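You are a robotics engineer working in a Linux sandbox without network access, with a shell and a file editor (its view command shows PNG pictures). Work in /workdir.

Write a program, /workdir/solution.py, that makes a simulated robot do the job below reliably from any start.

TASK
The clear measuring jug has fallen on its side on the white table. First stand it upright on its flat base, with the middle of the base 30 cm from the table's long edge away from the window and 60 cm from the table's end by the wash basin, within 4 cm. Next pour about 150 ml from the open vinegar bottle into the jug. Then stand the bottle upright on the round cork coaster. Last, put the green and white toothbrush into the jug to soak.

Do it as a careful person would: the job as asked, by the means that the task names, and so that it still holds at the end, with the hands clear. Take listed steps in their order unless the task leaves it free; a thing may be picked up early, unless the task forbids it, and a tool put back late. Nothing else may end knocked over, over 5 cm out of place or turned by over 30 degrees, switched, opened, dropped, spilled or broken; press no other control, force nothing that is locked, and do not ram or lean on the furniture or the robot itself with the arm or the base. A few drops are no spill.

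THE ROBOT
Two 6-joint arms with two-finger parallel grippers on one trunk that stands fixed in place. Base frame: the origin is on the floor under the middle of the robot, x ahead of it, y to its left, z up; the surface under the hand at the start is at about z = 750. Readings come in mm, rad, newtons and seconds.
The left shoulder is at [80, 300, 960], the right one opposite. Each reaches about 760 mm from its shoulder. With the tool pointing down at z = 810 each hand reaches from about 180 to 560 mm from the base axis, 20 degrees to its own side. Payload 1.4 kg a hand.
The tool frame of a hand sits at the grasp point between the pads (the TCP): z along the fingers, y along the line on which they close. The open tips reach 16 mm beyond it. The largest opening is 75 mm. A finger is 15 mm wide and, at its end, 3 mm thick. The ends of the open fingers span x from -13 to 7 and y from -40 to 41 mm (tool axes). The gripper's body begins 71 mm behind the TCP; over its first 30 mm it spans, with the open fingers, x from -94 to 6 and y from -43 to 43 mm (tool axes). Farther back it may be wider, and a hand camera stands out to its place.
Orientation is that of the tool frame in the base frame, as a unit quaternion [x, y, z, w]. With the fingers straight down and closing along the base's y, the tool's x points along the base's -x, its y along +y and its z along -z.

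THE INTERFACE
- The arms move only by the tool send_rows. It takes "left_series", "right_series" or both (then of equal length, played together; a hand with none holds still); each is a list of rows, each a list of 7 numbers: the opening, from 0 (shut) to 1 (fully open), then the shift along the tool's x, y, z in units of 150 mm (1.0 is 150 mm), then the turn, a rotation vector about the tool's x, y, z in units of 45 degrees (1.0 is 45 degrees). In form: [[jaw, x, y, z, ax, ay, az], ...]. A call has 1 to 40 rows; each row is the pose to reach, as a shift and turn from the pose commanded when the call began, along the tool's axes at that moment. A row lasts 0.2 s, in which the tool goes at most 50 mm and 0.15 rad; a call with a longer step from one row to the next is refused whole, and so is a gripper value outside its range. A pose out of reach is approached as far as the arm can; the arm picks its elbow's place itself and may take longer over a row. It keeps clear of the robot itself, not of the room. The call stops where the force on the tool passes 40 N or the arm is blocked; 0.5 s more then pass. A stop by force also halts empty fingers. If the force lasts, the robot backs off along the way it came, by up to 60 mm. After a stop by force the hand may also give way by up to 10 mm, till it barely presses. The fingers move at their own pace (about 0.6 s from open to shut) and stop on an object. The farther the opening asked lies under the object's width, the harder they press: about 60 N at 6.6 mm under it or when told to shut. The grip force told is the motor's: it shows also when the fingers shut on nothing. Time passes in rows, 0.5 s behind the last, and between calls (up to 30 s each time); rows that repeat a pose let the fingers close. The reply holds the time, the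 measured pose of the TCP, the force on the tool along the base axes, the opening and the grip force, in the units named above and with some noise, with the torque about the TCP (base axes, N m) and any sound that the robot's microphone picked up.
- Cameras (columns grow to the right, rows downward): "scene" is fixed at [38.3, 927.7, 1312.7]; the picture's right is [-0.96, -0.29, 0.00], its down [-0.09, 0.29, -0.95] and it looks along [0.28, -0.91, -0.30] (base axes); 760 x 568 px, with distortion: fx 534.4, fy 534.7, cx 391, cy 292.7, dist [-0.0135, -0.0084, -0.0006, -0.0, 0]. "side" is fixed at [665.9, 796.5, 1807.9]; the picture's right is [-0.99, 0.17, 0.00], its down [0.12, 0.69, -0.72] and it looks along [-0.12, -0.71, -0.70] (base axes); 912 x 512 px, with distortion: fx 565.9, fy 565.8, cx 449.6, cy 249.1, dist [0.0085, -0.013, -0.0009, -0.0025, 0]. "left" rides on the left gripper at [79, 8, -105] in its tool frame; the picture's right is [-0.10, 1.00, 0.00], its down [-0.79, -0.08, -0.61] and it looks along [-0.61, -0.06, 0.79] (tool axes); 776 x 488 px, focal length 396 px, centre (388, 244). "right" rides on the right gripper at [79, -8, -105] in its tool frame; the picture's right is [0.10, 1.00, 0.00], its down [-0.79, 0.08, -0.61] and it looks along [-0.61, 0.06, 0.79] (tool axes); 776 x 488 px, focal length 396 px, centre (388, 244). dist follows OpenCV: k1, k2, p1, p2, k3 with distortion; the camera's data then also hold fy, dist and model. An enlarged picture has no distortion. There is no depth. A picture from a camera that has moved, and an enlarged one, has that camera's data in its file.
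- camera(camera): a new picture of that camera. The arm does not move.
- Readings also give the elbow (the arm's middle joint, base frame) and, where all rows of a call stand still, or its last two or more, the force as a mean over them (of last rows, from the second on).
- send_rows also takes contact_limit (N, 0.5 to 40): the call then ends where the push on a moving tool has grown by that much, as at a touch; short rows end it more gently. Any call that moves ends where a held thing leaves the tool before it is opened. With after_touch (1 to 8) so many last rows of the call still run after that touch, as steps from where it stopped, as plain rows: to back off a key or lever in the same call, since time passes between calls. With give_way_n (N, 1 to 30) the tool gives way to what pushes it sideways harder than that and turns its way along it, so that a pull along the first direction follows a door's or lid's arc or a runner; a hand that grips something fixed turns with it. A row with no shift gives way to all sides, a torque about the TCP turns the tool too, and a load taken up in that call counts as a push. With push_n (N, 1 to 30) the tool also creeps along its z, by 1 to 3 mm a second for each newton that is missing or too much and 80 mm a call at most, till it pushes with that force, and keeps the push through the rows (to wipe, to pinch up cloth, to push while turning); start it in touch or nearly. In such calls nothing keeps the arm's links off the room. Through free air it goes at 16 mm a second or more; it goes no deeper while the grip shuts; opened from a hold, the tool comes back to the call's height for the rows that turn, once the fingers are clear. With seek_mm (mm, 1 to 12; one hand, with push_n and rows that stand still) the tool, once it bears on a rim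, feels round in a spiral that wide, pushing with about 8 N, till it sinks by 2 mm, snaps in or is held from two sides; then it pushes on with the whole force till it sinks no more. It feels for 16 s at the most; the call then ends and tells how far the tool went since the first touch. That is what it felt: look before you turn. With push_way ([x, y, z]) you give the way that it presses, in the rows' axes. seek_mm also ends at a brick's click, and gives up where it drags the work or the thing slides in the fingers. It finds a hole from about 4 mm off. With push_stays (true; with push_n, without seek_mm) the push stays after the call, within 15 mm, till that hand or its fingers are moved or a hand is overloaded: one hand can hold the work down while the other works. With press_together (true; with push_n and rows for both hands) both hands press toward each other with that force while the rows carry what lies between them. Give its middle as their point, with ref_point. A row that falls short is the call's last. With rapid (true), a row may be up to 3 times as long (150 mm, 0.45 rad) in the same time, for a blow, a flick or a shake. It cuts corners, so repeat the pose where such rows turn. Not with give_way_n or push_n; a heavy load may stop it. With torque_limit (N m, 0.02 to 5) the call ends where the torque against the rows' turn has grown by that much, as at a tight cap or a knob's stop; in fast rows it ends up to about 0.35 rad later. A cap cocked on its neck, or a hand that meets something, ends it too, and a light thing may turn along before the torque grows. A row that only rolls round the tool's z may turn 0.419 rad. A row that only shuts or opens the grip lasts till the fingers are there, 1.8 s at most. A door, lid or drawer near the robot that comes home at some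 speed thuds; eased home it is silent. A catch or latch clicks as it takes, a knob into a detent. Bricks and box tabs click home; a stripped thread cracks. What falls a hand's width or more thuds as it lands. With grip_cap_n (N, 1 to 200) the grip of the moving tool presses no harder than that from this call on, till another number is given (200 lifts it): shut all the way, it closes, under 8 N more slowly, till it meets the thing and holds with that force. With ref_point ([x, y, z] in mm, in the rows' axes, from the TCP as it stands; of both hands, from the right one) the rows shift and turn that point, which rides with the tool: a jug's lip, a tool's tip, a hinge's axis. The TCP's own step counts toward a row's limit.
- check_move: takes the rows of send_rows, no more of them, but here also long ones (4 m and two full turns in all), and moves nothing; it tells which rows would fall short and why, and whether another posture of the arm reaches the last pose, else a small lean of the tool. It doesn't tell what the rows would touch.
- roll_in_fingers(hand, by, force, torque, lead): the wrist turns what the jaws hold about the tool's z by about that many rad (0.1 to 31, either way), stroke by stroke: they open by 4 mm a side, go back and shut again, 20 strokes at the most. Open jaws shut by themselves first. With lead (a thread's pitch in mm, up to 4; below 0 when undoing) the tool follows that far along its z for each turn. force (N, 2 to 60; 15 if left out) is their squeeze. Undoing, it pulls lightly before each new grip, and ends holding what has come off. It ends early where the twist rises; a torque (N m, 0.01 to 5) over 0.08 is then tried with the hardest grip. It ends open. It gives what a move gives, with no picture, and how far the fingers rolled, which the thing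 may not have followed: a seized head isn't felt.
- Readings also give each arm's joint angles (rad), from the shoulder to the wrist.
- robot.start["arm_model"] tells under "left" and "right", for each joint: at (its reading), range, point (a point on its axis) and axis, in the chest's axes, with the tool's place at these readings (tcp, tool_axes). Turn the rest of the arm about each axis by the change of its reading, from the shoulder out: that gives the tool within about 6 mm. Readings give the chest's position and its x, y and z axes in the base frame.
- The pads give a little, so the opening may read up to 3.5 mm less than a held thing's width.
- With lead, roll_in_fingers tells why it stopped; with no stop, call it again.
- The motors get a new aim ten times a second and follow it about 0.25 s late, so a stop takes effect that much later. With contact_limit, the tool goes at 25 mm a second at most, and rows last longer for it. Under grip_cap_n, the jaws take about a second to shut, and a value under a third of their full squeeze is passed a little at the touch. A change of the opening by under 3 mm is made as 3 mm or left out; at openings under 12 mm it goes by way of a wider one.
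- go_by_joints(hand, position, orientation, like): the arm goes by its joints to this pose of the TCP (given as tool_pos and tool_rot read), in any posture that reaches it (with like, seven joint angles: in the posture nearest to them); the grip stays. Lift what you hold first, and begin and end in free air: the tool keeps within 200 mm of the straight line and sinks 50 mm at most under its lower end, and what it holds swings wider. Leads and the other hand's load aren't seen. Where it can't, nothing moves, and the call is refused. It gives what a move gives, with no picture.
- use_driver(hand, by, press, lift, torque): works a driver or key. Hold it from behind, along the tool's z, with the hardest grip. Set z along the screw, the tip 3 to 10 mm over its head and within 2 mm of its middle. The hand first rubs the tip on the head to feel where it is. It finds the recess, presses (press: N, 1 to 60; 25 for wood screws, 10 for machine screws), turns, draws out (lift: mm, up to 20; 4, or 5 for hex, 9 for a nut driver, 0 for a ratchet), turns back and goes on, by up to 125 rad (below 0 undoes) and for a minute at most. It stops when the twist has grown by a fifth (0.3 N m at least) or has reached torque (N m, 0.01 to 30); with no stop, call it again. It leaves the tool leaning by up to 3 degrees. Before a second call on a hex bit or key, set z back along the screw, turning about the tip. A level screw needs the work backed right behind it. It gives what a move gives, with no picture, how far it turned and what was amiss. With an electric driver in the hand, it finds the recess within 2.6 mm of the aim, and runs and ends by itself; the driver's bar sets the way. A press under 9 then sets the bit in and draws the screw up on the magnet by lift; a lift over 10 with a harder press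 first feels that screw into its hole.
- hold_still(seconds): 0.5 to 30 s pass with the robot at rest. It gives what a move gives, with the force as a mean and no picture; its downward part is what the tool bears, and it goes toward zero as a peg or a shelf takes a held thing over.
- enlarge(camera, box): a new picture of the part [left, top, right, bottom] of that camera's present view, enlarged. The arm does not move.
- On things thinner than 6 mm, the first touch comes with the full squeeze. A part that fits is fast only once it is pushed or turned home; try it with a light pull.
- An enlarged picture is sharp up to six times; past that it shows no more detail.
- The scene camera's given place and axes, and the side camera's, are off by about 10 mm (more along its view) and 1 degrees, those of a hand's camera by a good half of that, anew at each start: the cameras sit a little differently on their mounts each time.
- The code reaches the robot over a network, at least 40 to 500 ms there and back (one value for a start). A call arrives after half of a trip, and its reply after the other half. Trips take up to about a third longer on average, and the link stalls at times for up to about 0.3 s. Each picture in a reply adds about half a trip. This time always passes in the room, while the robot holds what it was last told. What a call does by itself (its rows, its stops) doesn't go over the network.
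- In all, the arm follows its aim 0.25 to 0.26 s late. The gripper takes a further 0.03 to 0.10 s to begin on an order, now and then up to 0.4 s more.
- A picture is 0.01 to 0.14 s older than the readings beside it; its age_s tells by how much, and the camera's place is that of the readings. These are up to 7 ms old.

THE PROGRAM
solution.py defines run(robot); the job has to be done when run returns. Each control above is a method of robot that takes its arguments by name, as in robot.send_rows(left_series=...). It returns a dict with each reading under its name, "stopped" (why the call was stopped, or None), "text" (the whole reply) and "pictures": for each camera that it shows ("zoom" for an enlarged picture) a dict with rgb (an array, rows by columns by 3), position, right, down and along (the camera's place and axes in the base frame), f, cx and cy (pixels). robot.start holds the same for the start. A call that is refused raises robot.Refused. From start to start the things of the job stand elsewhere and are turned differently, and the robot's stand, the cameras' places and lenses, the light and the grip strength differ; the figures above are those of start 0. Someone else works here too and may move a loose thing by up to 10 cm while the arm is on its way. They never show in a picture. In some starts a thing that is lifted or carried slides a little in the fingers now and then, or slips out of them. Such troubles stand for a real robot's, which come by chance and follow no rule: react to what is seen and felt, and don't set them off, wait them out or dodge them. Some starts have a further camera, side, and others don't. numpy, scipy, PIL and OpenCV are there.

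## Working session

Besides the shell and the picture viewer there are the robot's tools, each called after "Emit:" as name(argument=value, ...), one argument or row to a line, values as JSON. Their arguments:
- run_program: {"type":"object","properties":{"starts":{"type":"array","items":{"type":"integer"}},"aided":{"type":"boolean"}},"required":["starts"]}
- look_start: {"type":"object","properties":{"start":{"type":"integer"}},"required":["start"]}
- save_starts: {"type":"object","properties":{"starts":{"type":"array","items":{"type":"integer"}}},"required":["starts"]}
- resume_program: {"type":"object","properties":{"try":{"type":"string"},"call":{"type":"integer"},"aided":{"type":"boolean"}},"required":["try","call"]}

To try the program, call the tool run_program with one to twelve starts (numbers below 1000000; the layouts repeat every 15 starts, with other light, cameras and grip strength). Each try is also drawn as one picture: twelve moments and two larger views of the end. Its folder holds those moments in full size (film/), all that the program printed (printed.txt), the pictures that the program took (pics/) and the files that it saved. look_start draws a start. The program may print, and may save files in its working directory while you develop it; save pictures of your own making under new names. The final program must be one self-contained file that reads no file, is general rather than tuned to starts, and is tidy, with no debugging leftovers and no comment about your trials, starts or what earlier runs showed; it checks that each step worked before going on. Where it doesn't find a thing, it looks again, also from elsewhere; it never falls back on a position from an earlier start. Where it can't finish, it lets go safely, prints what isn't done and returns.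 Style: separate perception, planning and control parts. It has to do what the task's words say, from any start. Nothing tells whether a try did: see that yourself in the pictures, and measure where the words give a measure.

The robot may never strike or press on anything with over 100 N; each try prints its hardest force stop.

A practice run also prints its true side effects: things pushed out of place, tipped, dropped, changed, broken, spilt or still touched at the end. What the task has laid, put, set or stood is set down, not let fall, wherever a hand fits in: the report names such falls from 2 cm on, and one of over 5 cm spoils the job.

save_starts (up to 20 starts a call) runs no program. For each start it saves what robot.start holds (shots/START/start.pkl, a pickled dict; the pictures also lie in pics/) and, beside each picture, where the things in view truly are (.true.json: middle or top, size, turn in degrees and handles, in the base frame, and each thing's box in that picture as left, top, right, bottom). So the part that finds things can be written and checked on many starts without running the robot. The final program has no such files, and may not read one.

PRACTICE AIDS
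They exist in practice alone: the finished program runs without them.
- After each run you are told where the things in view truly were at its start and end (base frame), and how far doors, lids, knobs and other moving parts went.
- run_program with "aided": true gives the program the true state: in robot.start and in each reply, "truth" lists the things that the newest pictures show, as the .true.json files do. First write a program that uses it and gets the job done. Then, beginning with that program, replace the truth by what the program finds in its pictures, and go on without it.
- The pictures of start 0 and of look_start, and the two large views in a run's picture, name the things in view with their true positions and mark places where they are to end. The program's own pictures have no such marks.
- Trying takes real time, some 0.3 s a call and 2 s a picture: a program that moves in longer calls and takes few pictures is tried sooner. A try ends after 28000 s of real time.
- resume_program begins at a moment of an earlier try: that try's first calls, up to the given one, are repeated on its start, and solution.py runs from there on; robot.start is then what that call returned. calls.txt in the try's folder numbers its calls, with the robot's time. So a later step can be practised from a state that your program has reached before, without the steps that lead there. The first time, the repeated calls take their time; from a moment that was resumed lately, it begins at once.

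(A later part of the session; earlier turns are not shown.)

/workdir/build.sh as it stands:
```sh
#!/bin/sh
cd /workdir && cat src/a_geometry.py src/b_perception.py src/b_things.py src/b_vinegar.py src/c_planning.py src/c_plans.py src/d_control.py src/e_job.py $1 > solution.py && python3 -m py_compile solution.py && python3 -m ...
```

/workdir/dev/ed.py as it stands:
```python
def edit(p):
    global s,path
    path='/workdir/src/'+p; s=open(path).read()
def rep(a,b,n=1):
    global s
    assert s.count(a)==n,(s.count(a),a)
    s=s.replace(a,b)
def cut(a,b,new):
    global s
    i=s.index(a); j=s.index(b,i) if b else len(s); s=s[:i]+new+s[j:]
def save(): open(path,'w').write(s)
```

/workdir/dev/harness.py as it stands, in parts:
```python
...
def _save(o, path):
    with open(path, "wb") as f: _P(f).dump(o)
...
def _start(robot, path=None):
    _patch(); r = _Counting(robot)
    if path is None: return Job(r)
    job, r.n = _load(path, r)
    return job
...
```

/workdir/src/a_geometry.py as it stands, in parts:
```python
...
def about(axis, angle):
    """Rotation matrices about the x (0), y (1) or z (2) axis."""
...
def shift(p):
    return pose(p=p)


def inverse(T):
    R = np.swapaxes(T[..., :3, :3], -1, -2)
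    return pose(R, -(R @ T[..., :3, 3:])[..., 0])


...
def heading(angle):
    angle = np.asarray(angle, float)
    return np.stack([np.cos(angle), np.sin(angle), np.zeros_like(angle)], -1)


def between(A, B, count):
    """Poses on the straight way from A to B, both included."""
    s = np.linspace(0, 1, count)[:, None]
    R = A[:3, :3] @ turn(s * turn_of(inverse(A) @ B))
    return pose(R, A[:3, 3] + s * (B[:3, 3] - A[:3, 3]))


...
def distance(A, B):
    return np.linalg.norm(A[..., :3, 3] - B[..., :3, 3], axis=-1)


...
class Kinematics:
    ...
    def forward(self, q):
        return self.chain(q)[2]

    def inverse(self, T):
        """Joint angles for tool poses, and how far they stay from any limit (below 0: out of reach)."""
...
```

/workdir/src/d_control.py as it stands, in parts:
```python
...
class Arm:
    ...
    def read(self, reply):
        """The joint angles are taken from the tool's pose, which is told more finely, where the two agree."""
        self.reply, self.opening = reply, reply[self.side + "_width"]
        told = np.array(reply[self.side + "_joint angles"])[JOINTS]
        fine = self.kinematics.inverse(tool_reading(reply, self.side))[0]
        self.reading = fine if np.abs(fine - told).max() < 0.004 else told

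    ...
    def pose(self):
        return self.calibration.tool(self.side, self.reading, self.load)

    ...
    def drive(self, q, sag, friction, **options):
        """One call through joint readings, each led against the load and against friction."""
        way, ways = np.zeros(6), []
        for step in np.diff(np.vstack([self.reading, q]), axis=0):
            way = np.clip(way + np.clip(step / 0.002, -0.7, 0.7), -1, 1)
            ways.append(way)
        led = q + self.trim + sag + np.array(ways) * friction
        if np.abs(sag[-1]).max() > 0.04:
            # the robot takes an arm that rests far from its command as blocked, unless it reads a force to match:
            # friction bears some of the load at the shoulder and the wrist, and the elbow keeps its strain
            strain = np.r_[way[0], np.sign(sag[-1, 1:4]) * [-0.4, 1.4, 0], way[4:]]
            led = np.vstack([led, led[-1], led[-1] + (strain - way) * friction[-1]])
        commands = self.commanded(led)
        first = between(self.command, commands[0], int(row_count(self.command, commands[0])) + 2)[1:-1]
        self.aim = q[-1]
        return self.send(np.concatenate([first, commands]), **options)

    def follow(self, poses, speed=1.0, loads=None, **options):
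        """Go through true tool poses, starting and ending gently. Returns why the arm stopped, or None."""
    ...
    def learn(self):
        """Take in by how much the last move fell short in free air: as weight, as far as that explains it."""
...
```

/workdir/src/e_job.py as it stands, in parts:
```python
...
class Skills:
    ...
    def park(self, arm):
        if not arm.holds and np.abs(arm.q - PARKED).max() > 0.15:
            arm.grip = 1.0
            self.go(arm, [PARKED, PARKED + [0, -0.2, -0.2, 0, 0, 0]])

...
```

```bash
cd /workdir && head -20 runs/023_start0/printed.txt
```

```text
go 0.0: -47 -39 -128 F -3 -8 | 1.3: -47 -37 -128 F -3 -8 | 2.5: -47 -37 -128 F -4 -8 | 3.8: -47 -37 -128 F -3 -9 | 5.0: -48 -36 -130 F -3 -8
up 0.0: -33 -47 -109 F -7 -10 | 1.3: -32 -49 -107 F -7 -9 | 2.6: -32 -49 -106 F -6 -10 | 3.8: -33 -49 -107 F -6 -10 | 5.0: -33 -48 -107 F -5 -9
up 0.0: -32 -49 -107 F -13 -14 | 1.3: -32 -48 -108 F -7 -10 | 2.6: -32 -47 -109 F -8 -11 | 3.9: -31 -49 -107 F -7 -11 | 5.0: -34 -44 -110 F -6 -10
up 0.0: -31 -56 -105 F -15 -16 | 1.3: -31 -52 -109 F -8 -10 | 2.5: -31 -52 -110 F -7 -11 | 3.8: -31 -50 -111 F -8 -11 | 5.0: -31 -50 -111 F -8 -11
side 0.0: -36 -45 -112 F -6 -10 | 1.2: -36 -44 -112 F -6 -10 | 2.5: -36 -44 -113 F -6 -9 | 3.7: -36 -43 -113 F -5 -10 | 4.9: -37 -43 -113 F -6 -10
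side 0.0: -37 -43 -113 F -5 -9 | 1.2: -37 -43 -113 F -5 -9 | 2.5: -37 -42 -113 F -4 -9 | 3.7: -37 -42 -113 F -5 -9 | 4.9: -37 -41 -113 F -5 -9
side 0.0: -37 -42 -113 F -2 -8 | 1.3: -37 -41 -114 F -4 -10 | 2.6: -37 -42 -114 F -4 -8 | 3.9: -38 -40 -114 F -4 -9 | 5.0: -38 -40 -114 F -4 -8
side 0.0: -40 -36 -117 F -0 -6 | 1.3: -40 -36 -116 F -1 -6 | 2.5: -40 -36 -116 F -1 -7 | 3.8: -40 -37 -116 F -1 -6 | 5.0: -40 -36 -116 F -0 -7
side 0.0: -40 -36 -116 F 3 -6 | 1.3: -40 -36 -116 F -0 -6 | 2.5: -40 -36 -116 F -1 -7 | 3.8: -40 -37 -116 F -1 -6 | 4.9: -40 -37 -115 F -1 -7
tiny 0.0: -40 -37 -115 F -1 -7 | 1.3: -40 -37 -115 F -0 -7 | 2.5: -40 -38 -115 F -1 -7 | 3.8: -40 -38 -115 F -1 -7 | 5.0: -40 -37 -115 F -1 -7
tiny 0.0: -40 -39 -114 F -5 -8 | 1.3: -40 -39 -114 F -4 -10 | 2.6: -40 -39 -114 F -5 -10 | 3.8: -40 -38 -114 F -4 -9 | 5.0: -40 -38 -114 F -3 -9
tiny 0.0: -40 -37 -115 F -4 -10 | 1.3: -40 -37 -115 F -4 -10 | 2.6: -41 -36 -115 F -4 -9 | 3.8: -41 -36 -115 F -4 -9 | 4.9: -41 -36 -115 F -4 -8
tiny 0.0: -42 -35 -116 F -3 -9 | 1.3: -42 -35 -116 F -3 -9 | 2.5: -42 -35 -116 F -3 -9 | 3.8: -42 -35 -116 F -4 -9 | 5.0: -42 -35 -116 F -4 -9
roll 0.0: -40 -37 -114 F 7 -4 | 1.3: -41 -36 -117 F -2 -8 | 2.6: -41 -37 -116 F -3 -8 | 3.8: -41 -37 -116 F -2 -7 | 5.0: -41 -36 -116 F -1 -8
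B
roll 0.0: -39 -29 -97 F -3 -8 | 1.3: -38 -30 -96 F -2 -8 | 2.7: -38 -30 -96 F -3 -7 | 4.0: -39 -29 -97 F -2 -7 | 5.2: -39 -30 -96 F -1 -7
roll 0.0: -39 -28 -98 F 7 -2 | 1.3: -39 -29 -97 F 4 -4 | 2.5: -39 -30 -96 F 3 -3 | 3.8: -39 -31 -96 F 3 -4 | 4.9: -39 -32 -95 F 3 -3
roll 0.0: -39 -32 -95 F 6 -3 | 1.3: -42 -27 -100 F 5 -3 | 2.5: -41 -28 -99 F 4 -4 | 3.8: -41 -29 -99 F 4 -4 | 5.0: -40 -31 -97 F 4 -4
out1 0.0: -35 -41 -94 F -4 -7 | 1.2: -35 -41 -93 F -3 -8 | 2.5: -35 -41 -93 F -2 -7 | 3.7: -35 -41 -93 F -2 -8 | 4.9: -35 -39 -95 F -2 -7
out1 0.0: -30 -47 -92 F -3 -8 | 1.2: -30 -47 -92 F -3 -8 | 2.5: -30 -47 -92 F -3 -7 | 3.7: -31 -46 -92 F -3 -7 | 4.9: -31 -46 -92 F -4 -8
```

```bash
cd /workdir && python3 - <<'EOF'
exec(open('/workdir/dev/ed.py').read()); edit('d_control.py')
rep("led = np.vstack([led, led[-1], led[-1] + (strain - way) * friction[-1]])","led = np.vstack([led, np.tile(led[-1] + (strain - way) * friction[-1], (4, 1))])")
rep("[-0.4, 1.4, 0]","[-0.7, 1.6, -0.3]")
save()
EOF
cat > dev/x1.py <<'EOF'
def run(robot):
    job = _start(robot, "/workdir/runs/015_start0/cp_125.pkl")
    a = job.arms["right"]; k = a.kinematics; a.load = 0.68
    job.park(job.arms["left"])
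    R0 = a.pose[:3, :3]; az = np.arctan2(R0[1, 2], R0[0, 2]); out = []
    rng = np.random.default_rng(0); T = None
    for i in range(70):
        if i % 2 == 0:
            while True:
                r = rng.uniform(520, 680)
                T = pose(about(2, 0.55) @ about(1, rng.uniform(-0.1, 0.2)) @ about(2, -az) @ R0, np.r_[(k.base + r * heading(0.55))[:2], rng.uniform(1060, 1110)])
                if k.inverse(T)[1] > 0.15: break
        else:
            T = shift(rng.uniform(-6, 6, 3) - [0, 0, 3]) @ T
        st = a.follow(between(a.pose, T, 12), 0.7 if i % 2 == 0 else 0.2)
        if not st: a.learn()
        e = distance(a.command, k.forward(a.reading)); F = np.array(a.reply["right_contact_force"])
        out.append((r, "%s%.0f e%.0f F%.0f,%.0f x%.0f" % ("B " * bool(st), r, e, F @ heading(0.55), F[2], distance(a.pose, T))))
    print(" | ".join(t for _, t in sorted(out)), a.load)
    _save(_SENDS, "sends.pkl")
EOF
./build.sh "dev/harness.py dev/x1.py"
```

```text
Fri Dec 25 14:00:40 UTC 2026
```

Emit:
resume_program(
  try="015_start0",
  call=125,
  aided=true,
)

```text
start 0: the program ran to its end; ended at 490 s after 77 calls; force stops 0; side effects: vinegar is still touched; picture: runs/024_start0/film.png
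truly, at the start (base frame, mm): measuring jug middle [423.0, -133.0, 798.0], turned -81.0 degrees; white table top [720.0, -90.0, 750.0], turned -90.0 degrees; vinegar bottle middle [300.0, 162.0, 866.0], turned -118.0 degrees; coaster middle [383.0, 290.0, 753.0], turned -91.0 degrees; old toothbrush middle [299.0, -124.0, 758.0], turned 55.0 degrees; spray bottle middle [435.0, -370.0, 885.0], turned -20.0 degrees; lid middle [250.0, 270.0, 759.0], turned -90.0 degrees; dry dropping middle [611.0, 328.0, 752.0], turned -35.0 degrees; blue cold water paddle middle [750.0, 348.0, 950.0], turned to -0.0 degrees (shut 0.0, open 20.0); red hot water paddle middle [754.0, 451.0, 950.0], turned to -0.0 degrees (shut 0.0, open 20.0); drip tray grille middle [782.0, 402.0, 778.0], turned -92.0 degrees; drip tray middle [782.0, 402.0, 768.0], turned -92.0 degrees; bar of soap middle [649.0, -70.0, 765.0], turned -90.0 degrees
truly, at the end (base frame, mm): measuring jug middle [518.0, 49.0, 822.0], turned -1.0 degrees; white table top [720.0, -90.0, 750.0], turned -90.0 degrees; vinegar bottle middle [594.0, 30.0, 1011.0], turned -158.0 degrees; coaster middle [383.0, 290.0, 753.0], turned -91.0 degrees; old toothbrush middle [299.0, -124.0, 758.0], turned 55.0 degrees; bar of soap middle [649.0, -70.0, 765.0], turned -90.0 degrees; blue cold water paddle middle [750.0, 348.0, 950.0], turned to -0.0 degrees (shut 0.0, open 20.0); grey and yellow cloth middle [873.0, 123.0, 761.0], its own corners [[791.0, 190.0, 753.0], [742.0, 195.0, 753.0], [850.0, 228.0, 753.0], [782.0, 155.0, 758.0]], 32% lying open; spray bottle trigger middle [400.0, -358.0, 975.0], turned to -0.0 degrees (shut 0.0, open 20.0); lid middle [250.0, 270.0, 759.0], turned -90.0 degrees
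truly, parts that move: blue cold water paddle turns from 0 (shut) to 20 (open) degrees: -0 at the start, -0 to -0 on the way, -0 at the end; red hot water paddle turns from 0 (shut) to 20 (open) degrees: -0 at the start, -0 to -0 on the way, -0 at the end; spray bottle trigger turns from 0 (shut) to 20 (open) degrees: -0 at the start, -0 to -0 on the way, -0 at the end
522 e67 F-4,-9 x6 | 522 e68 F-4,-10 x1 | 524 e68 F2,-7 x4 | 524 e70 F-4,-10 x2 | 526 e55 F-5,-10 x6 | 526 e57 F-4,-10 x1 | 530 e62 F-4,-8 x1 | 530 e63 F-6,-10 x5 | 531 e56 F-5,-9 x2 | 531 e59 F-2,-8 x4 | 532 e62 F-2,-8 x3 | 532 e63 F-2,-8 x1 | 532 e69 F-4,-10 x1 | 532 e70 F-5,-10 x5 | 532 e68 F-4,-10 x2 | 532 e68 F-5,-10 x2 | 533 e51 F-1,-6 x5 | 533 e53 F2,-4 x1 | 535 e61 F-5,-9 x1 | 535 e63 F-6,-10 x2 | 537 e61 F-5,-10 x4 | 537 e66 F-5,-9 x2 | 538 e66 F-4,-8 x3 | 538 e67 F-1,-8 x1 | 540 e57 F1,-6 x2 | 540 e59 F1,-6 x4 | 540 e58 F-6,-10 x3 | 540 e61 F-2,-7 x3 | 544 e61 F-3,-10 x1 | 544 e61 F-6,-10 x2 | 548 e52 F-4,-9 x5 | 548 e53 F-8,-10 x2 | 550 e57 F-6,-10 x4 | 550 e59 F-1,-8 x2 | 552 e54 F-7,-10 x1 | 552 e58 F-2,-9 x5 | 561 e72 F-3,-8 x1 | 561 e75 F-4,-9 x3 | 566 e57 F-4,-8 x7 | 566 e59 F-8,-12 x3 | 569 e65 F-3,-8 x2 | 569 e66 F-2,-9 x1 | 572 e57 F-8,-11 x3 | 572 e61 F-4,-9 x4 | 574 e70 F-6,-10 x5 | 574 e70 F-7,-10 x1 | 576 e73 F-3,-10 x5 | 576 e74 F-2,-9 x2 | 577 e61 F-9,-11 x2 | 577 e64 F-6,-10 x3 | 585 e69 F-4,-8 x1 | 585 e70 F-5,-9 x2 | 588 e62 F-1,-7 x1 | 588 e63 F-5,-9 x2 | 609 e75 F-5,-8 x3 | 609 e76 F-7,-10 x1 | 610 e70 F-8,-10 x3 | 610 e72 F-7,-11 x2 | 611 e71 F-4,-8 x2 | 611 e73 F-8,-11 x2 | 611 e74 F-6,-10 x4 | B 611 e61 F-3,-8 x59 | 613 e70 F-8,-10 x2 | B 613 e57 F-1,-6 x54 | 622 e71 F-8,-10 x4 | B 622 e58 F-4,-8 x48 | B 636 e58 F-10,-10 x56 | B 636 e59 F5,-4 x65 | 636 e73 F-9,-11 x1 | B 636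 e61 F-6,-9 x64 0.6338525230551719
```

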